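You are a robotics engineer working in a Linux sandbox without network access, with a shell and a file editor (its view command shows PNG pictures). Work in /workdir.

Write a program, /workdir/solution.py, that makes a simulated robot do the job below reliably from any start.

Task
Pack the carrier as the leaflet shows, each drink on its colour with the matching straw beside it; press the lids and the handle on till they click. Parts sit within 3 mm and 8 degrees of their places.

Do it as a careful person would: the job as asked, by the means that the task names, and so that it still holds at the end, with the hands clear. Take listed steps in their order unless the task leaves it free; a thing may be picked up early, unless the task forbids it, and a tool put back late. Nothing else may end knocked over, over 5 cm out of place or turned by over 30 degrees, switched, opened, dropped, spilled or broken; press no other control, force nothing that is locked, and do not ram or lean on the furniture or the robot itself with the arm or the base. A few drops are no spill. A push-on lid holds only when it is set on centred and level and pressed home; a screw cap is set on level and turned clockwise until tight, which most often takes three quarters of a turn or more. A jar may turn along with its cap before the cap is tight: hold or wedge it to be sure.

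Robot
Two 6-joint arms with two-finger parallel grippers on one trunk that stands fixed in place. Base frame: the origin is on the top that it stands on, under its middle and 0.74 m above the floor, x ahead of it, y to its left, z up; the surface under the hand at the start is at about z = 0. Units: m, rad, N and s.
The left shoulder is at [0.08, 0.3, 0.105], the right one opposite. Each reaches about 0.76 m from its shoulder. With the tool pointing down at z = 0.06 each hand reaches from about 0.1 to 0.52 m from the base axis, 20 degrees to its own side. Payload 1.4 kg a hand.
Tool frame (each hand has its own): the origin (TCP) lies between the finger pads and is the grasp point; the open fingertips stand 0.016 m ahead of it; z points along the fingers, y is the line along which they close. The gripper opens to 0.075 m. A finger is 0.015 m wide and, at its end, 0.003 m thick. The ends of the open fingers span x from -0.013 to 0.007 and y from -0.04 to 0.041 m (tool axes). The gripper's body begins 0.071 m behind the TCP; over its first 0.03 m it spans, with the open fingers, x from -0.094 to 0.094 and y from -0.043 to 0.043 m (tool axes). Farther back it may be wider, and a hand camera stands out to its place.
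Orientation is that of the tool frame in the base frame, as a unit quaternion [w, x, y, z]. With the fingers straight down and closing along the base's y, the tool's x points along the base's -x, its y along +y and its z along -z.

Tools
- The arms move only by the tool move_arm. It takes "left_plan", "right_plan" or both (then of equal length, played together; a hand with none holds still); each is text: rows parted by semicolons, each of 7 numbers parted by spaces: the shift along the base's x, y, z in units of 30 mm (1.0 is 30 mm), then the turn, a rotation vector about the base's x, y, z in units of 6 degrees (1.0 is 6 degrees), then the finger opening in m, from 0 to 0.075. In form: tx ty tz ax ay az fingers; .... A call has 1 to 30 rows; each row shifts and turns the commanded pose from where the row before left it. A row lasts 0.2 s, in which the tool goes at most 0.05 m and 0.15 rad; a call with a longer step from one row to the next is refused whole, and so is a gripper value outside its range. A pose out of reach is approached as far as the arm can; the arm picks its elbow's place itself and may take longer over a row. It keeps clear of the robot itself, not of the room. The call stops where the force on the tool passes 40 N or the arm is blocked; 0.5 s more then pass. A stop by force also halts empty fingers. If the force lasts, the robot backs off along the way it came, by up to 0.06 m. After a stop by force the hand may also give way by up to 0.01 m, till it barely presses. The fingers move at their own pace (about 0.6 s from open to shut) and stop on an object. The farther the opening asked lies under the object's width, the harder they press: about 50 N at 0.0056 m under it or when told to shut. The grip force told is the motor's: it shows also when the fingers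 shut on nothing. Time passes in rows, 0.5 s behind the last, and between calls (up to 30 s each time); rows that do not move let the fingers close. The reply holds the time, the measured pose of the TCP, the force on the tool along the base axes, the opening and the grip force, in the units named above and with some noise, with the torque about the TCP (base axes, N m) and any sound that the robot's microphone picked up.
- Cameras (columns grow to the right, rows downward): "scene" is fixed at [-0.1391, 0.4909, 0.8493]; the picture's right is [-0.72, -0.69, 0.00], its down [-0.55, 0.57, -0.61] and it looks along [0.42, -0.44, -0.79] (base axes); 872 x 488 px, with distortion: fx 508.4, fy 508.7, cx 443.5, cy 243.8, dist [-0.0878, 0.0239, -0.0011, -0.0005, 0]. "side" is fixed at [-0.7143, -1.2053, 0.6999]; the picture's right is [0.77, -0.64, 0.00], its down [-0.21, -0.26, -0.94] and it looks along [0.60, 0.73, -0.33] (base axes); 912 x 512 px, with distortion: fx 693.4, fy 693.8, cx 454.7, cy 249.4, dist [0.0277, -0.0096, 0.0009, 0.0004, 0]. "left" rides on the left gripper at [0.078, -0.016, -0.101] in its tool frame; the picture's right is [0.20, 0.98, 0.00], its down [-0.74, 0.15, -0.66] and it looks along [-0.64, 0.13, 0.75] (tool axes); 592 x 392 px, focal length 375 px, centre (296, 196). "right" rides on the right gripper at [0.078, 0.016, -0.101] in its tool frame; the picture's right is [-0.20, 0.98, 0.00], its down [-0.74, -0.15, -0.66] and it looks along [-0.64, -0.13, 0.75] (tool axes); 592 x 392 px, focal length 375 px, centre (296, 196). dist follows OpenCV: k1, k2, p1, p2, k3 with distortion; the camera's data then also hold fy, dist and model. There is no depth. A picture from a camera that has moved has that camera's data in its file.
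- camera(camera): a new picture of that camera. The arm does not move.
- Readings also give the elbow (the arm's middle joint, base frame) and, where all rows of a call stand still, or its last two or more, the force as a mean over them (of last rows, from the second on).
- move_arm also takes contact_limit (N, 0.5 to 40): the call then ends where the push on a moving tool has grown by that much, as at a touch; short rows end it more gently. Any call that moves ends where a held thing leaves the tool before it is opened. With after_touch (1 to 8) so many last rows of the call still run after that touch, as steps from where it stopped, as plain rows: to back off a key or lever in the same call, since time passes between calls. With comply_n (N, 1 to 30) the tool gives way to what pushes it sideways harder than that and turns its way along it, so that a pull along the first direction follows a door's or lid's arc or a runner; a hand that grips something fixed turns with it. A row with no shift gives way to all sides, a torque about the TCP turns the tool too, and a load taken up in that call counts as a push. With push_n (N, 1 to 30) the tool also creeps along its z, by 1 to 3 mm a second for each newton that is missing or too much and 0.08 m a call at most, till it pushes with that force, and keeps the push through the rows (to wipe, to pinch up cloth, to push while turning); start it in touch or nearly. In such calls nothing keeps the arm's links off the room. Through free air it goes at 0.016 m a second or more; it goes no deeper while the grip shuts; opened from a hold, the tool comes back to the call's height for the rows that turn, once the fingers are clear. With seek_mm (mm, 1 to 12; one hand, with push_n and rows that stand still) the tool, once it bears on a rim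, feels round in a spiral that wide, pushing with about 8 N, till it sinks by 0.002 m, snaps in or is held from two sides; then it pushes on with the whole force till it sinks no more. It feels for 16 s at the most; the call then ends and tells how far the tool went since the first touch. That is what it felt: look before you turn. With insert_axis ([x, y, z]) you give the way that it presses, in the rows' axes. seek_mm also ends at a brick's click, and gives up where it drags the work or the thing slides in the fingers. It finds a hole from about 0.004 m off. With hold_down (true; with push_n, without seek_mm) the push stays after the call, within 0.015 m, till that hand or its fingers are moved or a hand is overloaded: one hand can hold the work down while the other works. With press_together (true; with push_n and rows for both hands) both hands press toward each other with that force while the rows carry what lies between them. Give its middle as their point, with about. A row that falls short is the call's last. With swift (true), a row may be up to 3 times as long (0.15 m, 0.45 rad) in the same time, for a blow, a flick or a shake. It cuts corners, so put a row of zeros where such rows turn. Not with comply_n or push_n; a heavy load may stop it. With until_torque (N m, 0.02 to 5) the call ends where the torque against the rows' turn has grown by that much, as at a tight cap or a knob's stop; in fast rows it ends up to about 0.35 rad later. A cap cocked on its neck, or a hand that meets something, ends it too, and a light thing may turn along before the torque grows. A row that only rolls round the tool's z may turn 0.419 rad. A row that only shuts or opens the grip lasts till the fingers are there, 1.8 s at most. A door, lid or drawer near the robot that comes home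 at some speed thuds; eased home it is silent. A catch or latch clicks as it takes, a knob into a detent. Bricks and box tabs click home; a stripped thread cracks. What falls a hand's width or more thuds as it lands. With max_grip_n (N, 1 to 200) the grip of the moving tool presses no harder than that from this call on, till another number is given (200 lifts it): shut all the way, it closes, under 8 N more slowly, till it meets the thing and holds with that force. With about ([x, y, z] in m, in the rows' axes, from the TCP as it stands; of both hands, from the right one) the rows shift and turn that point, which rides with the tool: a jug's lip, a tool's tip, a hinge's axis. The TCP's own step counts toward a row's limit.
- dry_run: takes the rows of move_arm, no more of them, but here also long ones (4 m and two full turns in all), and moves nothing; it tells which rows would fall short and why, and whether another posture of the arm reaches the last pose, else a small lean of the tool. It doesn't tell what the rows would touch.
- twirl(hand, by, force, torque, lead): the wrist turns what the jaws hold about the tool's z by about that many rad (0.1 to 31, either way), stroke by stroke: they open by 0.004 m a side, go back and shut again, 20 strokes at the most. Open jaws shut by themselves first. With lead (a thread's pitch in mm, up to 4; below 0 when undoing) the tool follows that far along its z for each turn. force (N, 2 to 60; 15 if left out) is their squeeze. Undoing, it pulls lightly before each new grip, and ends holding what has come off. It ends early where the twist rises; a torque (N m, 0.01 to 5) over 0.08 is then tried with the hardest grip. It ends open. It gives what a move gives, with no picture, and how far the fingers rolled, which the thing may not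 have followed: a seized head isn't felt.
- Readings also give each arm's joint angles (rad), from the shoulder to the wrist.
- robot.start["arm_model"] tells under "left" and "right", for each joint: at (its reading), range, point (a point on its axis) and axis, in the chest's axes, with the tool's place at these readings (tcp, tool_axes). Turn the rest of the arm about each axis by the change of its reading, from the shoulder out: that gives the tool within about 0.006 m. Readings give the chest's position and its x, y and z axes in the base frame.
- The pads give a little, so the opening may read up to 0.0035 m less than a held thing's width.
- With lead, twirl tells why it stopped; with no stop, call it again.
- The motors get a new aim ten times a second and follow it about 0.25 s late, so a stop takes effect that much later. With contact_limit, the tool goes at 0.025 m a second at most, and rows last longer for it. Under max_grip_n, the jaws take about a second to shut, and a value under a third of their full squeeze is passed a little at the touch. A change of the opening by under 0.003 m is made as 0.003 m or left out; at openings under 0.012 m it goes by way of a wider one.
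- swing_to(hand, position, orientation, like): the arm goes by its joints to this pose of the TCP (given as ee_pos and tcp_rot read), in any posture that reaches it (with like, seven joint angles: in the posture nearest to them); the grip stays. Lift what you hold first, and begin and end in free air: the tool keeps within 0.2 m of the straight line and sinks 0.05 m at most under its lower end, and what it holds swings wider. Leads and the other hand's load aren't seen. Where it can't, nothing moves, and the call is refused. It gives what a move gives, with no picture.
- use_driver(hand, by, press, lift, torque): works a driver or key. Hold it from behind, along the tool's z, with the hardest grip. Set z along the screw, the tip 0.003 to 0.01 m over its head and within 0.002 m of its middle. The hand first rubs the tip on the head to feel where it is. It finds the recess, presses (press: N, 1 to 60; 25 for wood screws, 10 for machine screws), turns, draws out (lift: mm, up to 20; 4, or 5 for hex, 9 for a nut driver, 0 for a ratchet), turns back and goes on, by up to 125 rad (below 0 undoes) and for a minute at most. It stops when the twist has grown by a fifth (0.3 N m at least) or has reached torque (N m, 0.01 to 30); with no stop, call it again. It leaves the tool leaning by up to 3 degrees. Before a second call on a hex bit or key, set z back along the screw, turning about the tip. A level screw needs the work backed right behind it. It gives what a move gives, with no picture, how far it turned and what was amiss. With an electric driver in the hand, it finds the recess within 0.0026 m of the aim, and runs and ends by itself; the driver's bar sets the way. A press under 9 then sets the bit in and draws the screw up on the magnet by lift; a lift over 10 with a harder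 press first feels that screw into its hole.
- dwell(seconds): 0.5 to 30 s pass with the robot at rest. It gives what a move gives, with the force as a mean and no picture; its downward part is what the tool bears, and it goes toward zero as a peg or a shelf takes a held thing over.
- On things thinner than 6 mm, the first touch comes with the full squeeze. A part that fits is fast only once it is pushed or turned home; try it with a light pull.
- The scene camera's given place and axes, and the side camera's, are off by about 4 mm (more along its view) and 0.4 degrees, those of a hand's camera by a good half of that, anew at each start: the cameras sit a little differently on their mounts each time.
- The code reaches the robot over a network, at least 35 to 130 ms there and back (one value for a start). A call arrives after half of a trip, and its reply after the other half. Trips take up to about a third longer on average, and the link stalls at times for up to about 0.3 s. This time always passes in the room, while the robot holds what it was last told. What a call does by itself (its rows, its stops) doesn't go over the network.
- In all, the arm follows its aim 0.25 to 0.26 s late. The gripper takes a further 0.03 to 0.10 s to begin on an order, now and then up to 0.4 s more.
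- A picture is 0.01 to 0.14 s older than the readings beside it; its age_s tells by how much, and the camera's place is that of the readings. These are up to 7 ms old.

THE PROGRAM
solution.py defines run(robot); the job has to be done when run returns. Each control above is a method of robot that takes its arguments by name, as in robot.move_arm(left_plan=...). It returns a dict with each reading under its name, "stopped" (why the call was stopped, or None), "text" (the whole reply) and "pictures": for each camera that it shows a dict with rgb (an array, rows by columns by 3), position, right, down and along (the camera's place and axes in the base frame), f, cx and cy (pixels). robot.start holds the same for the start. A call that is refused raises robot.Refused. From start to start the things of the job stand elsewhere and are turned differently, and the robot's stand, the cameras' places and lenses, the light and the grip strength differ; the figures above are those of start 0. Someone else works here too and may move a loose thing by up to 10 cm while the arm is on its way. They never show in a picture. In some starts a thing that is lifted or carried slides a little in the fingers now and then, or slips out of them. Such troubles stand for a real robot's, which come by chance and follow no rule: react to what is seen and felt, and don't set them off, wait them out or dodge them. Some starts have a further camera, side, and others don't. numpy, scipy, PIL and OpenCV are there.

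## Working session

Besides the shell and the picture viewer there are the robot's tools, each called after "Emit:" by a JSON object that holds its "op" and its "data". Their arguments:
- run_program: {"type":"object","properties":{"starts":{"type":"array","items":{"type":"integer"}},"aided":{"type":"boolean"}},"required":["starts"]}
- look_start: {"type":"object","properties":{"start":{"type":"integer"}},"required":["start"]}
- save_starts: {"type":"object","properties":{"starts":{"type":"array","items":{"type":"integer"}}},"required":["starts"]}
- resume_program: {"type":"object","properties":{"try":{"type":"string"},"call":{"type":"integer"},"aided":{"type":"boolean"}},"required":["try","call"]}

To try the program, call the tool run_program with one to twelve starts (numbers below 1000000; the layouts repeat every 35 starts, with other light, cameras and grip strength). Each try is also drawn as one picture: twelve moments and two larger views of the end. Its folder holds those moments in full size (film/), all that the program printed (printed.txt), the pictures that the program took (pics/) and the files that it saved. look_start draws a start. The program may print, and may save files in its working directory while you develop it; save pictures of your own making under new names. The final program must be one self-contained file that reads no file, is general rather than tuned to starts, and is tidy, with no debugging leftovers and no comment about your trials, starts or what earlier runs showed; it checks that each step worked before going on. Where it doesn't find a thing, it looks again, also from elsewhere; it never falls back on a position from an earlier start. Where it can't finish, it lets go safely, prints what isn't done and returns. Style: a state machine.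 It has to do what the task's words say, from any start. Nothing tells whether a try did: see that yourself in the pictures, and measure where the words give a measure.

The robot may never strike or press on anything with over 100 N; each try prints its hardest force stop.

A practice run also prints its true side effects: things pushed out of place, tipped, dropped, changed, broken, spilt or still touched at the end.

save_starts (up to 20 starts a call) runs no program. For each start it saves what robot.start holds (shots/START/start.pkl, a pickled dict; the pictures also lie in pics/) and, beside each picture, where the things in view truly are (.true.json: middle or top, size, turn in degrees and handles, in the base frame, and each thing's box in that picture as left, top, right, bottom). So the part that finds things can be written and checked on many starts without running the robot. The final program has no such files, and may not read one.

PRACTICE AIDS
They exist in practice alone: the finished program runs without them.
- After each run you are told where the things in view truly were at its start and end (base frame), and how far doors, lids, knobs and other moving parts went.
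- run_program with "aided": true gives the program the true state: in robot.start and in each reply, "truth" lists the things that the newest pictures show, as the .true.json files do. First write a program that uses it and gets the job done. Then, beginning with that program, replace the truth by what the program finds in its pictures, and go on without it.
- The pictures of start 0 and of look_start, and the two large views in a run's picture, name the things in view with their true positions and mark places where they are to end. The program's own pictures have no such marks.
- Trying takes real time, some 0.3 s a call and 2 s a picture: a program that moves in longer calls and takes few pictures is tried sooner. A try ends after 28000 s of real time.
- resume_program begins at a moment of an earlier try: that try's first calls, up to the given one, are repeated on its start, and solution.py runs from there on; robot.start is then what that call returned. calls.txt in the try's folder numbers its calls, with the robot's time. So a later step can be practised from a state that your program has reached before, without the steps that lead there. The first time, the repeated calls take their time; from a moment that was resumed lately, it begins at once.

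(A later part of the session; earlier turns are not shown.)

```bash
cd /workdir && cat src/p3_vision* src/p4_arm*
```

```text
# ---------------------------------------------------------------- matching outlines in a picture

# hue range in degrees, least saturation, least brightness relative to the picture's greys
SHADES = {"teal": (165, 200, 0.22, 0.15), "green": (90, 155, 0.22, 0.25), "blue": (198, 235, 0.25, 0.3),
          "pink": (290, 340, 0.17, 0.5), "yellow": (33, 66, 0.25, 0.5), "orange": (20, 46, 0.33, 0.4), "brown": (8, 36, 0.5, 0.2)}
PROFILE_STEP = 0.5
PICTURE_NOISE, SHAPE_NOISE = spread(0.2, 0.08), spread(0.3, 0.6)


def ramp(value, edge, width):
    return np.clip((value - edge) / width + 0.5, 0, 1)


class View:
    """A hand camera's picture with its colour cast taken out."""

    def __init__(self, picture):
        rgb = np.asarray(picture["rgb"], np.float32)
        self.focal = picture["f"]
        self.centre = np.array([picture["cx"], picture["cy"]]) - 0.5
        self.size = np.array(rgb.shape[1::-1])
        pixels = cv2.blur(rgb, (5, 5))[::4, ::4].reshape(-1, 3) + 1
        tint = pixels / pixels.mean(1, keepdims=True)
        cast = np.ones(3, np.float32)
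        for tolerance in (0.25, 0.12, 0.08):
            greys = (np.abs(tint / cast - 1).max(1) < tolerance) & (pixels.max(1) < 245)
            if greys.sum() > 200:
                cast = np.median(tint[greys], axis=0)
        self.rgb = rgb / cast
        self.level = np.clip(np.percentile(pixels[greys].mean(1), 75) if greys.any() else 140, 90, 170)
        self.hue, self.saturation, value = cv2.split(cv2.cvtColor(cv2.GaussianBlur(self.rgb, (0, 0), 0.8) / 255, cv2.COLOR_RGB2HSV))
        self.brightness = value * 255 / self.level
        self.masks = {}

    def mask(self, colour):
        """How well each pixel fits a colour, from 0 to 1."""
        if colour not in self.masks:
            if colour == "grey":
                fit = 1 - ramp(self.saturation, 0.3, 0.1)
            elif colour == "white":
                fit = (1 - ramp(self.saturation, 0.19, 0.08)) * ramp(self.brightness, 1.05, 0.25)
            else:
                low, high, saturation, brightness = SHADES[colour]
                fit = (ramp(self.hue, low, 8) * (1 - ramp(self.hue, high, 8)) * ramp(self.saturation, saturation, 0.1)
                       * ramp(self.brightness, brightness, 0.2))
            self.masks[colour] = fit.astype(np.float32)
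        return self.masks[colour]

    def project(self, points):
        return points[..., :2] / np.maximum(points[..., 2:], 0.005) * self.focal + self.centre

    def shows(self, points, border=3):
        pixels = self.project(points)
        return (points[..., 2] > 0.03) & ((pixels > border) & (pixels < self.size - 1 - border)).all(-1)

    @staticmethod
    def sample(image, pixels):
        pixels = pixels.astype(np.float32)
        return cv2.remap(image, pixels[..., 0], pixels[..., 1], cv2.INTER_LINEAR, borderMode=cv2.BORDER_REPLICATE)


def hidden(points, bodies, grow=1.5 * MM, reach=1.0, eye=np.zeros(3)):
    """Which points the bodies, given as (solid, pose), hide from the eye."""
    result = np.zeros(len(points), bool)
    ways = unit(points - eye)
    for solid, where in bodies:
        middle = where[:3, :3] @ solid.middle + where[:3, 3] - eye
        near = ~result & (middle @ middle - (ways @ middle).clip(0) ** 2 < (solid.radius + abs(grow)) ** 2)
        if near.any():
            axes, origin = where[:3, :3], where[:3, 3]
            result[near] = solid.crossed((eye - origin) @ axes, (points[near] - origin) @ axes, grow, reach)
    return result


def silhouette(view, solid, where):
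    """Points about 4 pixels apart on a solid's outline, and the outward normals in the picture."""
    corners = apply(where, solid.corners)
    if corners[:, 2].min() < 0.01:
        return np.zeros((0, 3)), np.zeros((0, 2))
    pixels = view.project(corners)
    order = cv2.convexHull(pixels.astype(np.float32), returnPoints=False)[:, 0]
    order = np.r_[order, order[0]]
    sides = np.diff(pixels[order], axis=0)
    run = np.r_[0, norm(sides, axis=1).cumsum()]
    at = np.arange(2, run[-1], 4.0)
    depths = 1 / np.interp(at, run, 1 / corners[order, 2])
    rays = np.stack([np.interp(at, run, c) for c in (corners[order] / corners[order, 2:]).T], 1)
    return rays * depths[:, None], unit(sides)[np.searchsorted(run, at) - 1] @ [[0, -1], [1, 0]]


@dataclass
class Outline:
    """A part's visible edge points in the camera's frame, each with the colour inside it or another of the looks below."""
    points: np.ndarray
    normals: np.ndarray
    colours: np.ndarray


def outline(view, solids, rims, where, others):
    parts = []
    for solid in solids:
        if solid.look:
            points, normals = silhouette(view, solid, where)
            alike = [(s, where) for s in solids if s is not solid and s.colour == solid.colour]
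            unlike = [(s, where) for s in solids if s.colour != solid.colour]
            keep = ~hidden(points, alike, 0.5 * MM, 10.0) & ~hidden(points, unlike, 0.0)
            parts.append((points[keep], normals[keep], np.full(keep.sum(), solid.look)))
    for look, (points, outward) in rims.items():
        along = view.project(apply(where, points + np.cross(outward, UP) * 0.1 * MM))
        points = apply(where, points)
        turned_away = (outward @ where[:3, :3].T * unit(points)).sum(1)
        if look in ("richer", "paler"):
            keep = turned_away < -0.3
        else:
            keep = ~hidden(points, [(s, where) for s in solids], -0.8 * MM) & (points @ where[:3, 2] < -0.2 * norm(points, axis=1))
            keep &= turned_away > (0.05 if look in SHADES else -1)
        parts.append((points[keep], (unit(along - view.project(points)) @ [[0, -1], [1, 0]])[keep], np.full(keep.sum(), look)))
    points, normals, colours = (np.concatenate(column) for column in zip(*parts))
    keep = view.shows(points)
    keep[keep] = ~hidden(points[keep], others)
    return Outline(points[keep], normals[keep], colours[keep])


def edge_profiles(view, edge, reach):
    """For each edge point, how much the picture looks like that edge at each offset along its normal."""
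    offsets = np.arange(-reach - 6, reach + 6.1, PROFILE_STEP)
    line = view.project(edge.points)[:, None] + offsets[:, None] * edge.normals[:, None]
    across = edge.normals[:, None] @ [[0, 1], [-1, 0]]
    rgb = sum(view.sample(view.rgb, line + shift * across) for shift in (-1.3, 0, 1.3)) / 3
    slope = norm(gaussian_filter1d(rgb, 1.4, axis=1, order=1), axis=2) / PROFILE_STEP / view.level
    result = np.zeros_like(slope)
    for colour in np.unique(edge.colours):
        rows = edge.colours == colour
        if colour == "rim":
            crest = (-gaussian_filter1d(np.log(rgb[rows].mean(2) + 15), 2, axis=1, order=2)).clip(0)
            result[rows] = crest / (crest + 0.015) * maximum_filter1d(view.sample(view.mask("teal"), line[rows]), 15, axis=1)
        elif colour == "plain":
            result[rows] = slope[rows] / (slope[rows] + 0.05)
        elif colour in ("richer", "paler"):
            chroma = np.ptp(rgb[rows], axis=2) / (rgb[rows].max(2) + 15)
            change = (gaussian_filter1d(chroma, 1.6, axis=1, order=1) * (1 if colour == "richer" else -1)).clip(0) / PROFILE_STEP
            result[rows] = change / (change + 0.04)
        elif colour == "lit face":
            fall = (-gaussian_filter1d(rgb[rows].mean(2), 1.4, axis=1, order=1)).clip(0) / PROFILE_STEP / view.level
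            result[rows] = fall / (fall + 0.05) * ramp(np.roll(rgb[rows].max(2), 4, 1) / view.level, 0.85, 0.3)
        else:
            fit = view.sample(view.mask(colour), line[rows])
            inside, outside = np.roll(maximum_filter1d(fit, 7, axis=1), 7, 1), np.roll(fit, -6, 1)
            weight = inside * (1 - (0 if colour == "grey" else 0.75) * outside)
            result[rows] = slope[rows] / (slope[rows] + 0.12) * gaussian_filter1d(maximum_filter1d(weight, 7, axis=1), 1, axis=1)
    result[~((line > 1) & (line < view.size - 2)).all(-1)] = 0
    return result[:, 12:-12]


def edge_rates(view, edge, where):
    """How many pixels each edge point moves along its normal for a twist of the part in its own frame."""
    points, normals = edge.points, edge.normals
    shift = np.c_[normals, -(normals * points[:, :2]).sum(1) / points[:, 2]] * view.focal / points[:, 2:]
    return np.c_[shift @ where[:3, :3], np.cross(points - where[:3, 3], shift) @ where[:3, :3]]


def peaks(profiles, expected, window):
    """Offset and strength of the best edge near each expected offset."""
    reach = (profiles.shape[1] - 1) / 2 * PROFILE_STEP
    offsets = np.arange(profiles.shape[1]) * PROFILE_STEP - reach
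    middle = profiles[:, 1:-1]
    tops = middle * (middle >= profiles[:, :-2]) * (middle > profiles[:, 2:])
    score = tops * np.exp(-0.5 * ((offsets[1:-1] - expected[:, None]) / window) ** 2)
    rows, best = np.arange(len(profiles)), score.argmax(1) + 1
    before, top, after = (profiles[rows, best + k] for k in (-1, 0, 1))
    shift = (0.5 * (before - after) / np.minimum(before - 2 * top + after, -1e-6)).clip(-0.5, 0.5)
    return offsets[best] + shift * PROFILE_STEP, tops[rows, best - 1]


def best_guess(profiles, rates, start):
    """Annealed random search for the deviation, in standard deviations, that puts most points on edges."""
    rows = np.arange(0, len(rates), len(rates) // 200 + 1)
    middle = profiles[:, 1:-1]
    tops = (middle * (middle >= profiles[:, :-2]) * (middle > profiles[:, 2:]))[rows]
    typical = norm(rates[rows], axis=1).mean()
    guesses = start[None] * 0
    for scale in (1.2, 0.5, 0.25, 0.12, 0.06):
        guesses = np.vstack([guesses, guesses[RANDOM.integers(len(guesses), size=900)] + scale * RANDOM.normal(size=(900, 6))])
        blur = max(0.8, 0.15 * scale * typical) / PROFILE_STEP
        table = gaussian_filter1d(maximum_filter1d(tops, int(blur) * 2 + 1, axis=1), blur, axis=1)
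        columns = np.rint((guesses - start) @ rates[rows].T / PROFILE_STEP + (tops.shape[1] - 1) / 2).astype(int)
        hits = table[np.arange(len(rows)), columns.clip(0, tops.shape[1] - 1)] * ((columns >= 0) & (columns < tops.shape[1]))
        score = hits.mean(1) * min(len(rates), 80) - 0.5 * (guesses ** 2).sum(1)
        guesses = guesses[np.argsort(-score)[:25]]
    return guesses[0]


@dataclass
class Match:
    """A part's pose in the camera's frame, and what the edges alone say about a twist from that pose."""
    where: np.ndarray
    information: np.ndarray
    pull: np.ndarray
    count: int
    support: float

    @property
    def merit(self):
        """How many more points lie on edges than would in clutter."""
        return self.count * (self.support - 0.6)


def match(view, solids, rims, expected, covariance, others, rough=False):
    """Fits a part's outline to the picture, starting from its expected pose. None if too little shows.
    A rough outline is trusted less, above all for its distance."""
    values, vectors = np.linalg.eigh(covariance)
    root = vectors * np.sqrt(values.clip(0))
    deviation = np.zeros(6)
    for stage in range(4):
        where = expected @ step(root @ deviation)
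        edge = outline(view, solids, rims, where, others)
        if len(edge.points) < 20:
            return None
        rates = edge_rates(view, edge, where)
        scaled = rates @ root
        unsure = np.percentile(norm(scaled, axis=1), 80)
        reach = int(np.clip((3 * unsure + 3, unsure + 3, 4, 4)[stage], 4, 60))
        profiles = edge_profiles(view, edge, reach)
        start = deviation
        if stage == 0 and unsure > 1:
            deviation = best_guess(profiles, scaled, start)
        design = np.c_[scaled, 0.35 * (edge.colours != "rim")]
        estimate = np.r_[deviation, 0]
        for window in ((5, 3), (4, 2.5), (2, 1.5), (1.5, 1.2))[stage]:
            offsets, strengths = peaks(profiles, design @ estimate - scaled @ start, window)
            for _ in range(3):
                misses = offsets - design @ estimate + scaled @ start
                weights = ramp(strengths, 0.3, 0.3) / (1 + (misses / (0.6 * window)) ** 2) ** 2
                weights /= max(0.36, 0.008 * weights.sum())
                normal = design.T @ (design * weights[:, None])
                estimate = np.linalg.solve(normal + np.eye(7), design.T @ (weights * (offsets + scaled @ start)))
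        deviation = estimate[:6]
    design = np.c_[rates, design[:, 6]]
    normal, pull = design.T @ (design * weights[:, None]), design.T @ (weights * offsets)
    share = normal[:6, 6] / (normal[6, 6] + 1)
    information, pull = normal[:6, :6] - np.outer(share, normal[6, :6]), pull[:6] - share * pull[6]
    middle = edge.points.mean(0)
    sight_line = np.r_[middle @ where[:3, :3], 0, 0, 0]
    to_part = adjoint(pose(apply(inverse(where), middle[None])[0]))
    noise = to_part @ (PICTURE_NOISE + rough * SHAPE_NOISE) @ to_part.T + rough * 0.012 ** 2 * np.outer(sight_line, sight_line)
    soften = inverse(np.eye(6) + information @ noise)
    return Match(where, soften @ information, soften @ pull, len(offsets), float(np.mean((strengths > 0.3) & (np.abs(misses) < 1.5))))


def colour_fill(view, kind, where, others):
    """The share of a part's visible body that has its colour; a half if little of it shows."""
    fits = []
    for solid in kind.solids:
        if solid.colour:
            points = apply(where, solid.middle + 0.8 * (solid.skin - solid.middle))
            points = points[view.shows(points)]
            points = points[~hidden(points, others)]
            if len(points):
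                fits += list(view.sample(view.mask(solid.colour), view.project(points)[None])[0])
    return (sum(fits) + 1.5) / (len(fits) + 3)


def colour_score(view, kind, poses, taken):
    """For poses in the camera's frame: how far the part's colours fill its outline, and stop at it."""
    def read(colour, points):
        pixels = view.project(points)
        known = view.shows(points) & (view.sample(taken, pixels) < 0.5)
        return np.where(known, view.sample(view.mask(colour), pixels), 0.25)

    inside, outside = [], []
    for solid in kind.solids:
        if solid.colour:
            skin = solid.skin[RANDOM.permutation(len(solid.skin))[:40]]
            inside.append(read(solid.colour, apply(poses, solid.middle + 0.8 * (skin - solid.middle))).mean(1))
            outward = solid.normals[(skin @ solid.normals.T - solid.offsets).argmax(1)]
            halo = apply(poses, skin + 7 * MM * outward)
            sideways = np.abs((unit(halo) * (outward @ poses[:, :3, :3].swapaxes(1, 2))).sum(-1)) < 0.45
            outside.append((read(solid.colour, halo) * sideways).sum(1) / (sideways.sum(1) + 1))
    inside += [read(colour, apply(poses, points)).mean(1) for colour, points in kind.marks.items()]
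    return np.mean(inside, 0) - 0.6 * outside[0]


def likely_poses(view, camera, kind, rests, taken):
    """The few poses on the table, in one of the resting poses given, that the part's colours suggest."""
    anchor = kind.solids[0]
    rows, columns = np.nonzero((view.mask(anchor.colour) * (1 - taken))[::4, ::4] > 0.5)
    rays = np.c_[(np.c_[columns, rows] * 4 - view.centre) / view.focal, np.ones(len(rows))] @ camera[:3, :3].T
    rays = rays[unit(rays)[:, 2] < -0.15]
    poses = []
    for rest in rests:
        middle = apply(rest, anchor.middle[None])[0]
        places = camera[:3, 3] + rays * (middle[2] - camera[2, 3]) / rays[:, 2:]
        places = places[(places[:, 0] > 0.03) & (places[:, 0] < 0.56) & (np.abs(places[:, 1]) < 0.85)] * [1, 1, 0]
        spins = np.zeros(1) if kind.round and rest[2, 2] ** 2 > 0.9 else np.arange(0, 180 if not kind.marks and rest[2, 2] > 0.9 else 360, 8) * DEG
        places = places[thinned(places, (3 if len(spins) == 1 else 9 if kind.marks else 6) * MM)]
        poses.append((pose(places)[:, None] @ about(UP, spins) @ pose(-middle * [1, 1, 0]) @ rest).reshape(-1, 4, 4))
    poses = np.concatenate(poses)
    if not len(poses):
        return []
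    scores = np.concatenate([colour_score(view, kind, inverse(camera) @ poses[k:k + 5000], taken) for k in range(0, len(poses), 5000)])
    best = []
    while len(best) < 4 and scores.max() > 0.3:
        best.append(poses[scores.argmax()])
        scores[norm(apply(poses, anchor.corners[::16]) - apply(best[-1], anchor.corners[::16]), axis=2).max(1) < 0.025] = 0
    return best


# ---------------------------------------------------------------- driving an arm

STIFFNESS = np.array([80, 80, 80, 10, 10, 10])
FRICTION_LAG = np.array([0.005, 0.016, 0.009, 0.009, 0.010, 0.008])
LEAST_SLIP = np.array([0.003, 0.004, 0.007, 0.005, 0.003, 0.004])
ROW_TIME, ROW_SHIFT, ROW_TURN = 0.2, 0.03, 6 * DEG


class Blocked(Exception):
    """A move was stopped or refused."""


class Arm:
    """One arm, steered in the joint angles that it reads. Friction keeps each joint behind its aim, so the aim
    leads the goal by FRICTION_LAG in the direction of travel, plus a bias that is learnt as the arm moves."""

    def __init__(self, robot, side):
        self.robot, self.side = robot, side
        model = robot.start["arm_model"][side]
        self.base = np.multiply(model["point"][0], [1, 1, 0]) + robot.start["chest position"]
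        self.limits = np.sort((np.array(model["range"])[JOINTS].T - JOINT_ZERO) * JOINT_SIGN[side], axis=0)
        self.mount = camera_mount(side)
        self.bias = np.zeros(6)
        self.jaws, self.heard = OPEN, ""
        self.gripped = 0.0      # the opening on a held part
        self.read(robot.start)
        self.aim = self.q.copy()

    def read(self, reply):
        self.reply = reply
        self.q = (np.array(reply[f"{self.side}_joint angles"])[JOINTS] - JOINT_ZERO) * JOINT_SIGN[self.side]
        tool, axes, places = forward(self.q)
        levers = np.cross(axes, tool[:3, 3] - places).T
        miss = reply[f"{self.side}_ee_pos"] - self.base - tool[:3, 3]
        self.q += levers.T @ np.linalg.solve(levers @ levers.T + 0.01 * np.eye(3), miss)
        self.opening = reply[f"{self.side}_opening"]

    def shoot(self):
        picture = self.robot.camera(camera=self.side)["pictures"][self.side]
        camera = frame(picture["right"], picture["down"], picture["along"], picture["position"] - self.base)
        q = backward(camera @ inverse(self.mount))
        if np.isfinite(q).all():
            self.q = q
        return picture

    def send(self, aims, **options):
        """Plays joint aims, one to a row unless that would be too long a step."""
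        knots = np.vstack([self.aim, np.clip(aims, self.limits[0] + 0.004, self.limits[1] - 0.004)])
        tools = forward(knots)[0]
        sizes = np.maximum(norm(np.diff(tools[:, :3, 3], axis=0), axis=1) / 0.045, norm(np.diff(tools[:, :3, :3], axis=0), axis=(1, 2)) / 0.19)
        aims = np.vstack([np.linspace(a, b, int(size) + 2)[1:] for a, b, size in zip(knots, knots[1:], sizes)])
        for first in range(0, len(aims), 30):
            batch = aims[first:first + 30]
            tools = forward(np.vstack([self.aim, batch]))[0]
            shifts = np.diff(tools[:, :3, 3], axis=0) / ROW_SHIFT
            turns = Rotation.from_matrix(tools[1:, :3, :3] @ tools[:-1, :3, :3].swapaxes(1, 2)).as_rotvec() / ROW_TURN
            rows = ";".join(" ".join(f"{number:.5f}" for number in (*row, self.jaws)) for row in np.c_[shifts, turns])
            try:
                reply = self.robot.move_arm(**{f"{self.side}_plan": rows}, **options)
            except self.robot.Refused as refusal:
                raise Blocked(f"the {self.side} arm refused a move: {refusal}") from None
            self.read(reply)
            self.heard += reply["text"]
            self.aim = self.q.copy() if reply["stopped"] else batch[-1]
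            if self.opening < self.gripped - 6 * MM:
                self.gripped = 0.0
                raise Blocked("the part has left the fingers")
            if reply["stopped"]:
                raise Blocked(f"the {self.side} arm {reply['stopped']}")
            if "out of reach" in reply["text"]:
                self.aim_here()
                raise Blocked(f"the {self.side} arm fell short")

    def aim_here(self):
        """Rows are steps from the last aim. Where that is in doubt, this makes the arm's own pose its aim."""
        position, orientation, like = (self.reply[f"{self.side}_{name}"] for name in ("ee_pos", "tcp_rot", "joint angles"))
        self.aim = self.q.copy()
        with contextlib.suppress(self.robot.Refused):
            self.read(self.robot.swing_to(hand=self.side, position=list(position), orientation=list(orientation), like=list(like)))

    def follow(self, path, speed, rest=1):
        """Goes along a path of joint angles, starting and ending gently."""
        knots = np.vstack([self.q, path])
        fine = np.vstack([np.linspace(a, b, 12, endpoint=False) for a, b in zip(knots, knots[1:])] + [knots[-1]])
        tools = forward(fine)[0]
        lengths = np.max([norm(np.diff(tools[:, :3, 3], axis=0), axis=1), 0.2 * norm(np.diff(tools[:, :3, :3], axis=0), axis=(1, 2)),
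                          0.25 * np.abs(np.diff(fine, axis=0)).max(1)], axis=0)
        run = np.r_[0, (lengths + 1e-9).cumsum()]
        count = int(run[-1] / (speed * ROW_TIME)) + 1
        pace = np.convolve(np.ones(count), [1, 1, 1] if count > 2 else [1])
        goals = np.stack([np.interp(pace.cumsum() / pace.sum() * run[-1], run, joint) for joint in fine.T], 1)
        aims, last, lead = [], self.q, self.aim - self.q
        for goal in goals:
            moving = np.abs(goal - last) > 0.002
            lead = np.where(moving, self.bias + FRICTION_LAG * np.sign(goal - last), lead)
            last = np.where(moving, goal, last)
            aims.append(last + lead)
        self.send(np.array(aims + aims[-1:] * rest))

    def creep(self, change):
        """Turns the joints with a non-zero change by about that much, and learns from how far they went."""
        goal, way = self.q + change, np.sign(change)
        aim = goal + self.bias + FRICTION_LAG * way
        aim = np.where((aim - self.aim) * way > LEAST_SLIP, aim, self.aim + LEAST_SLIP * way)
        self.send(aim[None])
        slipped = (self.q - goal + change) * way > 0.002
        self.bias += 0.3 * slipped * (aim - self.q - FRICTION_LAG * way - self.bias).clip(-0.012, 0.012)

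    def relax(self):
        """Takes the strain off the joints where they are."""
        self.send(np.linspace(self.aim, self.q + self.bias, int(np.abs(self.aim - self.q).max() / 0.02) + 2)[1:])

    def set_jaws(self, opening, force=200):
        self.jaws, self.gripped = float(np.clip(opening, 0, OPEN)), 0.0
        self.send(self.aim[None], max_grip_n=force)
```

```bash
cd /workdir && cat src/p5_belief*
```

```text
# ---------------------------------------------------------------- what the robot believes

# For each arm the filter holds five groups of six numbers, given here as (mean, standard deviation).
OFFSET, SAG, WOBBLE, BASE, MOUNT = (np.arange(6) + 6 * k for k in range(5))
ARM_PRIOR = np.hstack([[np.zeros(6), [15, 12, 15, 45, 35, 40]],                  # joint offsets, mrad
                       [[0, 0.7, 0, 5, 8.5, -4], [0, 0.4, 1.2, 2, 2, 3]],        # sag, mrad per N m
                       [np.zeros(6), [0.8, 0.8, 0.8, 1.5, 1.5, 1.5]],            # joint errors that change with posture, mrad
                       [[6, 0, -3, 0, -15, 0], [8, 4, 4, 10, 8, 0]],             # the arm's base, mm and mrad
                       [np.zeros(6), [1.2, 1.2, 3.2, 4, 4, 4]]]) / 1000          # the camera's mount, mm and mrad
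BACKLASH = np.array([-3.5, -0.9, 0, -0.5, -1, -1.3]) / 1000
FLAT_DEPTH = 3 * MM
LINK_RADII = np.array([0.05] * 3 + [0.042] * 7 + [0.036] * 8 + [0.038] * 3)


@dataclass(eq=False)
class Seat:
    """A place for a part: its pose in a host (None for the table), and how far the part goes down into it."""
    host: object
    local: np.ndarray
    depth: float


@dataclass(eq=False)
class Thing:
    """A part. Its pose `local` is given in its parent: the table (None), an arm's tool or another part."""
    name: str
    kind: Kind
    slot: np.ndarray = None
    parent: object = None
    local: np.ndarray = None
    in_stand: bool = False
    seats: list = field(default_factory=list)    # where it may belong
    home: Seat = None                            # where it was first taken from
    sightings: int = 0
    missing: bool = False
    seen_at: int = -1
    vain_looks: int = 0

    @property
    def found(self):
        return self.sightings >= 2 and not self.missing or isinstance(self.parent, Arm)

    @property
    def solids(self):
        return self.kind.solids + self.kind.stand * self.in_stand


def link_spheres(places):
    """Centres of the spheres that cover an arm up to its hand, from its joints' places."""
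    root, shoulder, elbow, bend, swivel, _ = np.moveaxis(places, -2, 0)
    return np.concatenate([np.linspace(root - 0.08 * UP, root, 3, axis=-2), np.linspace(shoulder, elbow, 7, axis=-2),
                           np.linspace(elbow, bend, 8, axis=-2), np.linspace(bend, swivel, 3, axis=-2)], -2)


def hand_bodies(side, opening):
    """The hand's solids with their poses in the tool frame."""
    return [(solid, pose(sign * opening / 2 * Y_AXIS)) for sign in FINGERS for solid in FINGERS[sign]] + [(solid, np.eye(4)) for solid in PALMS[side]]


BALL = block((-36,) * 3, (36,) * 3, 35.9)
OPEN_FINGERS = Kind("fingers", [Solid(apply(where, solid.corners) / MM, "grey") for solid, where in hand_bodies("left", OPEN)[:4]])


class Belief:
    """An iterated Kalman filter over both arms' calibration and all parts' poses."""

    def __init__(self, arms, things):
        self.arms, self.things = arms, things
        self.carrier = next(thing for thing in things if thing.kind is CARRIER)
        self.slots = {arm: np.arange(30) + 30 * k for k, arm in enumerate(arms)}
        for k, thing in enumerate(things):
            thing.slot = np.arange(6) + 30 * len(arms) + 6 * k
        self.state, deviations = np.c_[np.tile(ARM_PRIOR, len(arms)), np.zeros((2, 6 * len(things)))]
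        self.covariance = np.diag(deviations ** 2)
        self.last_joints = {arm: arm.q for arm in arms}
        self.carrier_views = dict.fromkeys(arms, 0)
        self.finger_views = dict.fromkeys(arms, 0)
        self.empty_stands = []
        self.looks = 0
        self.heed = []      # parts that are checked for small shifts in every picture

    def part(self, arm, group):
        return self.state[self.slots[arm][group]]

    def joint_error(self, arm, q):
        return self.part(arm, OFFSET) + self.part(arm, WOBBLE) + self.part(arm, SAG) * weight_torque(q)

    def joints(self, arm):
        """The arm's true joint angles."""
        return arm.q + self.joint_error(arm, arm.q) + BACKLASH * np.tanh((arm.aim - arm.q) / 0.004)

    def readings(self, arm, q):
        """What the arm reads at true joint angles."""
        return q - self.joint_error(arm, q - self.joint_error(arm, q))

    def base(self, arm):
        return pose(arm.base) @ step(self.part(arm, BASE))

    def where(self, node):
        """The pose of the table (None), an arm's tool, a seat or a part."""
        if isinstance(node, Seat):
            return self.where(node.host) @ node.local
        if isinstance(node, Arm):
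            return self.base(node) @ forward(self.joints(node))[0]
        return np.eye(4) if node is None else self.where(node.parent) @ node.local @ step(self.state[node.slot])

    def camera(self, arm):
        return self.where(arm) @ arm.mount @ step(self.part(arm, MOUNT))

    def rates(self, node):
        """The twist, in the table's frame, that each number of the state gives a node."""
        if isinstance(node, Thing):
            result = self.rates(node.parent)
            result[:, node.slot] = step_rates(self.where(node.parent) @ node.local, self.state[node.slot])
            return result
        result = np.zeros((6, len(self.state)))
        if node is not None:
            _, axes, places = forward(self.joints(node))
            screws = adjoint(self.base(node)) @ np.c_[np.cross(places, axes), axes].T
            result[:, self.slots[node][:24]] = np.c_[screws, screws * weight_torque(node.q), screws, step_rates(pose(node.base), self.part(node, BASE))]
        return result

    def relative(self, arm, node):
        """A node's pose in an arm's camera, and how the state moves it there."""
        where, camera = self.where(node), self.camera(arm)
        rates = self.rates(node) - self.rates(arm)
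        rates[:, self.slots[arm][MOUNT]] -= step_rates(self.where(arm) @ arm.mount, self.part(arm, MOUNT))
        return inverse(camera) @ where, adjoint(inverse(where)) @ rates

    def doubt(self, thing, other):
        """Standard deviations of a part's pose relative to another node, in the part's own frame."""
        rates = adjoint(inverse(self.where(thing))) @ (self.rates(thing) - self.rates(other))
        return np.sqrt(np.diag(rates @ self.covariance @ rates.T).clip(0))

    def put(self, thing, parent, local, covariance):
        thing.parent, thing.local, thing.missing = parent, local, False
        self.state[thing.slot] = self.covariance[thing.slot] = self.covariance[:, thing.slot] = 0
        self.loosen(thing, covariance)

    def loosen(self, thing, covariance):
        self.covariance[np.ix_(thing.slot, thing.slot)] += covariance

    def take(self, thing, arm, grip):
        """Makes a part ride on a tool whose pads have just centred it and turned it square."""
        local = inverse(self.where(arm)) @ self.where(thing)
        across = unit(local[1, :3] * ([1, 1, 0] if thing.kind.round and not grip.axis[2] else grip.axis ** 2))
        point = apply(local, np.multiply([grip.point], MM))[0]
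        local = pose(point * [1, 0, 1]) @ pose(turn=np.cross(local[:3, :3] @ across, Y_AXIS)) @ pose(-point) @ local
        to_part = adjoint(inverse(local))
        self.put(thing, arm, local, to_part @ spread((1.0, 0.4, 1.0), (0.6, 1.2, 0.6)) @ to_part.T)

    def lose(self, thing):
        """Notes that a part has fallen, somewhere under where it was."""
        self.put(thing, None, pose(self.where(thing)[:3, 3] * [1, 1, 0]), spread(30, 0))
        thing.missing = True

    def leave_stand(self, thing):
        if thing.home is None:
            thing.home = Seat(None, self.where(thing), thing.kind.depth if thing.in_stand else FLAT_DEPTH)
        self.empty_stands += [(solid, self.where(thing)) for solid in thing.kind.stand * thing.in_stand]
        thing.in_stand = False

    def give(self, thing, seat):
        """Leaves a part that has been let go in a seat."""
        turn = inverse(self.where(seat)) @ self.where(thing)
        self.put(thing, seat.host, seat.local @ about(UP, np.pi * (turn[0, 0] < 0)), self.seat_play(thing) * (1 if seat.host else 9))

    @staticmethod
    def seat_play(thing):
        return spread((0.7, 0.7, 0.3), (0.4, 0.4, 0 if thing.kind.round else 0.5))

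    def offset(self, thing, seat):
        """How a part lies off a seat: sideways, upward and tilted."""
        here, there = self.where(thing), self.where(seat)
        shift = here[:3, 3] - there[:3, 3]
        return norm(shift[:2]), shift[2], np.arccos(min(1, here[:3, 2] @ there[:3, 2]))

    def known(self):
        return [thing for thing in self.things if thing.local is not None]

    def bodies(self, without=(), eye=None):
        """Everything that can hide something, as (solid, pose)."""
        result = list(self.empty_stands)
        for thing in self.known():
            if thing not in without and not (thing.missing and thing.parent is None):
                where = self.where(thing)
                result += [(solid, where) for solid in thing.solids]
        for arm in self.arms:
            if arm not in without:
                tool = self.where(arm)
                result += [(solid, tool @ where) for solid, where in hand_bodies(arm.side, arm.opening)[:5 if arm is eye else None]]
                if arm is not eye:
                    result += [(BALL, where) for where in self.base(arm) @ pose(link_spheres(forward(self.joints(arm))[2]))]
        return result

    def slack(self, thing):
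        """How far a part may have been shifted unnoticed."""
        if isinstance(thing.parent, Arm):
            to_part = adjoint(inverse(thing.local))
            return to_part @ spread((4, 0.7, 5), (1.5, 7, 1.5)) @ to_part.T
        if thing.parent is not None:
            return spread((2, 2, 4), (4, 4, 0 if thing.kind.round else 3))
        to_part = adjoint(pose(turn=-twist_of(thing.local)[3:]))
        tilt = 1.0 if thing.in_stand else 0.0
        return to_part @ spread((5, 5, 0), (tilt, tilt, 2 if thing.kind is CARRIER else 0 if thing.kind.round else 6)) @ to_part.T

    def fit(self, view, arm, thing, bodies, slack=0):
        expected, rates = self.relative(arm, thing)
        covariance = rates @ self.covariance @ rates.T + PICTURE_NOISE + slack
        return match(view, thing.solids, thing.kind.rims, expected, covariance, bodies, rough=thing is not self.carrier)

    def evidence(self, arm, thing, found, slack):
        """The log likelihood of a match, but for a constant, if the part may have shifted by `slack`."""
        expected, rates = self.relative(arm, thing)
        covariance = rates @ self.covariance @ rates.T + slack
        pull = found.pull + found.information @ twist_of(inverse(expected) @ found.where)
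        blend = np.eye(6) + found.information @ covariance
        return 0.5 * pull @ covariance @ np.linalg.solve(blend, pull) - 0.5 * np.linalg.slogdet(blend)[1]

    def absorb(self, arm, node, found):
        """Takes a match into the state."""
        start = self.state.copy()
        for _ in range(3):
            expected, rates = self.relative(arm, node)
            pull = found.pull + found.information @ (twist_of(inverse(expected) @ found.where) + rates @ (self.state - start))
            gain = self.covariance @ rates.T @ inverse(np.eye(6) + found.information @ rates @ self.covariance @ rates.T)
            self.state = start + gain @ pull
        self.covariance -= gain @ found.information @ rates @ self.covariance
        self.covariance = (self.covariance + self.covariance.T) / 2

    def travel(self, arm):
        """Forgets the posture-bound joint errors as far as the arm has moved."""
        keep = np.exp(-np.abs(arm.q - self.last_joints[arm]).max() / 0.5 - 0.03)
        slots = self.slots[arm][WOBBLE]
        self.last_joints[arm] = arm.q
        self.state[slots] *= keep
        self.covariance[slots] *= keep
        self.covariance[:, slots] *= keep
        self.covariance[slots, slots] += (1 - keep ** 2) * ARM_PRIOR[1, WOBBLE] ** 2

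    def sight_fingers(self, view, arm):
        expected, rates = self.relative(arm, arm)
        palm = [(PALMS[arm.side][0], expected)]
        found = match(view, OPEN_FINGERS.solids, {}, expected, rates @ self.covariance @ rates.T + PICTURE_NOISE, palm)
        if found and found.support > 0.55:
            self.absorb(arm, arm, found)
            self.finger_views[arm] += 1

    def seen_from(self, arm, without):
        to_camera = inverse(self.camera(arm))
        return [(solid, to_camera @ where) for solid, where in self.bodies(without, arm)]

    def sees(self, arm, view, points):
        """Which points of the table's frame the picture just taken shows well."""
        points = apply(inverse(self.camera(arm)), points)
        return view.shows(points, 30) & (norm(points, axis=1) < 0.5) & ~hidden(points, self.seen_from(arm, self.things), 8 * MM)

    def sight(self, view, arm, thing):
        """Checks a known part against a picture."""
        anchor = apply(inverse(self.camera(arm)) @ self.where(thing), thing.kind.solids[0].skin)
        if not view.shows(anchor, -30).any() or anchor[:, 2].min() > 0.65:
            return
        bodies, slack = self.seen_from(arm, [thing]), self.slack(thing)
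        found = self.fit(view, arm, thing, bodies)
        if found is None:
            return
        checked = thing in self.heed or thing.parent is None
        for widening, unless_over in ((1, 1.0 if thing in self.heed else 0.85), (9, 0.7)):
            if checked and found.support <= unless_over:
                shifted = self.fit(view, arm, thing, bodies, widening * slack)
                if (shifted and shifted.merit > 10 and shifted.support > max(0.75, found.support - 0.02)
                        and self.evidence(arm, thing, shifted, widening * slack) > self.evidence(arm, thing, shifted, 0) + 4):
                    self.loosen(thing, widening * slack)
                    found = shifted
        if found.support > (0.68 if thing.found else 0.8):
            self.absorb(arm, thing, found)
            self.count_sighting(arm, thing)
        elif checked and found.count > 40 and found.support < (0.55 if thing.found else 0.7):
            thing.missing = not isinstance(thing.parent, Arm)

    def count_sighting(self, arm, thing):
        thing.sightings, thing.missing, thing.seen_at = thing.sightings + 1, False, self.looks
        self.carrier_views[arm] += thing is self.carrier

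    def guesses(self, view, arm, thing, riders):
        """Where a picture suggests that a part is, as (parent, pose in it, covariance before the match, covariance after it)."""
        for seat in thing.seats * (thing.home is not None):
            if seat.host.found and not any(other.parent is seat.host and seat in other.seats for other in self.things if other is not thing):
                yield seat.host, seat.local, 4 * self.seat_play(thing), 4 * self.seat_play(thing)
        taken = np.zeros(view.size[::-1], np.float32)
        for solid, where in self.seen_from(arm, riders + [self.carrier]):
            corners = apply(where, solid.corners)
            if corners[:, 2].min() > 0.01:
                cv2.fillConvexPoly(taken, cv2.convexHull(np.rint(view.project(corners)).astype(np.int32)), 1.0)
        loose = thing is not self.carrier
        tilt = 2.2 if thing.kind.stand else 0.3 * loose
        turn = 6 if thing is self.carrier else 0 if thing.kind.round else 13
        height = (2 if thing.sightings else 0.7) * loose
        for guess in likely_poses(view, self.camera(arm), thing.kind, [pose(TRAY * MM * UP * loose)], taken):
            yield None, guess, spread((14, 14, height), (tilt, tilt, turn)), spread((26, 26, height), (tilt, tilt, 2 * turn))

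    def search(self, view, arm, thing):
        """Looks all over a picture for a part whose place isn't known."""
        riders = [other for other in self.known() if other is thing or self.rides_on(other, thing)]
        bodies = self.seen_from(arm, riders)
        before = thing.parent, thing.local, thing.in_stand, thing.missing, self.state.copy(), self.covariance.copy()
        best, best_merit = None, 9
        for parent, local, narrow, wide in list(self.guesses(view, arm, thing, riders)):
            self.put(thing, parent, local, narrow)
            thing.in_stand = bool(thing.kind.stand) and thing.home is None
            found = self.fit(view, arm, thing, bodies)
            if found and found.merit > best_merit and found.support > 0.8 and colour_fill(view, thing.kind, found.where, bodies) > 0.3:
                best, best_merit = (parent, local, wide, found), found.merit
        if best:
            self.put(thing, *best[:3])
            self.absorb(arm, thing, best[3])
            thing.sightings = 0
            self.count_sighting(arm, thing)
        else:
            thing.parent, thing.local, thing.in_stand, thing.missing, self.state, self.covariance = before

    def rides_on(self, thing, other):
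        return isinstance(thing.parent, Thing) and (thing.parent is other or self.rides_on(thing.parent, other))

    def look(self, arm):
        """Takes a picture with an arm's camera and learns all it can from it."""
        view = View(arm.shoot())
        self.looks += 1
        self.travel(arm)
        if arm.opening > OPEN - 0.5 * MM and self.finger_views[arm] < 3:
            self.sight_fingers(view, arm)
        if self.carrier.local is not None:
            self.sight(view, arm, self.carrier)
        if self.carrier.local is None or self.carrier.missing:
            self.search(view, arm, self.carrier)
        if self.carrier_views[arm]:
            for thing in self.known():
                if thing is not self.carrier:
                    self.sight(view, arm, thing)
            for thing in self.things:
                if thing is not self.carrier and (thing.local is None or thing.missing):
                    self.search(view, arm, thing)
        return view
```

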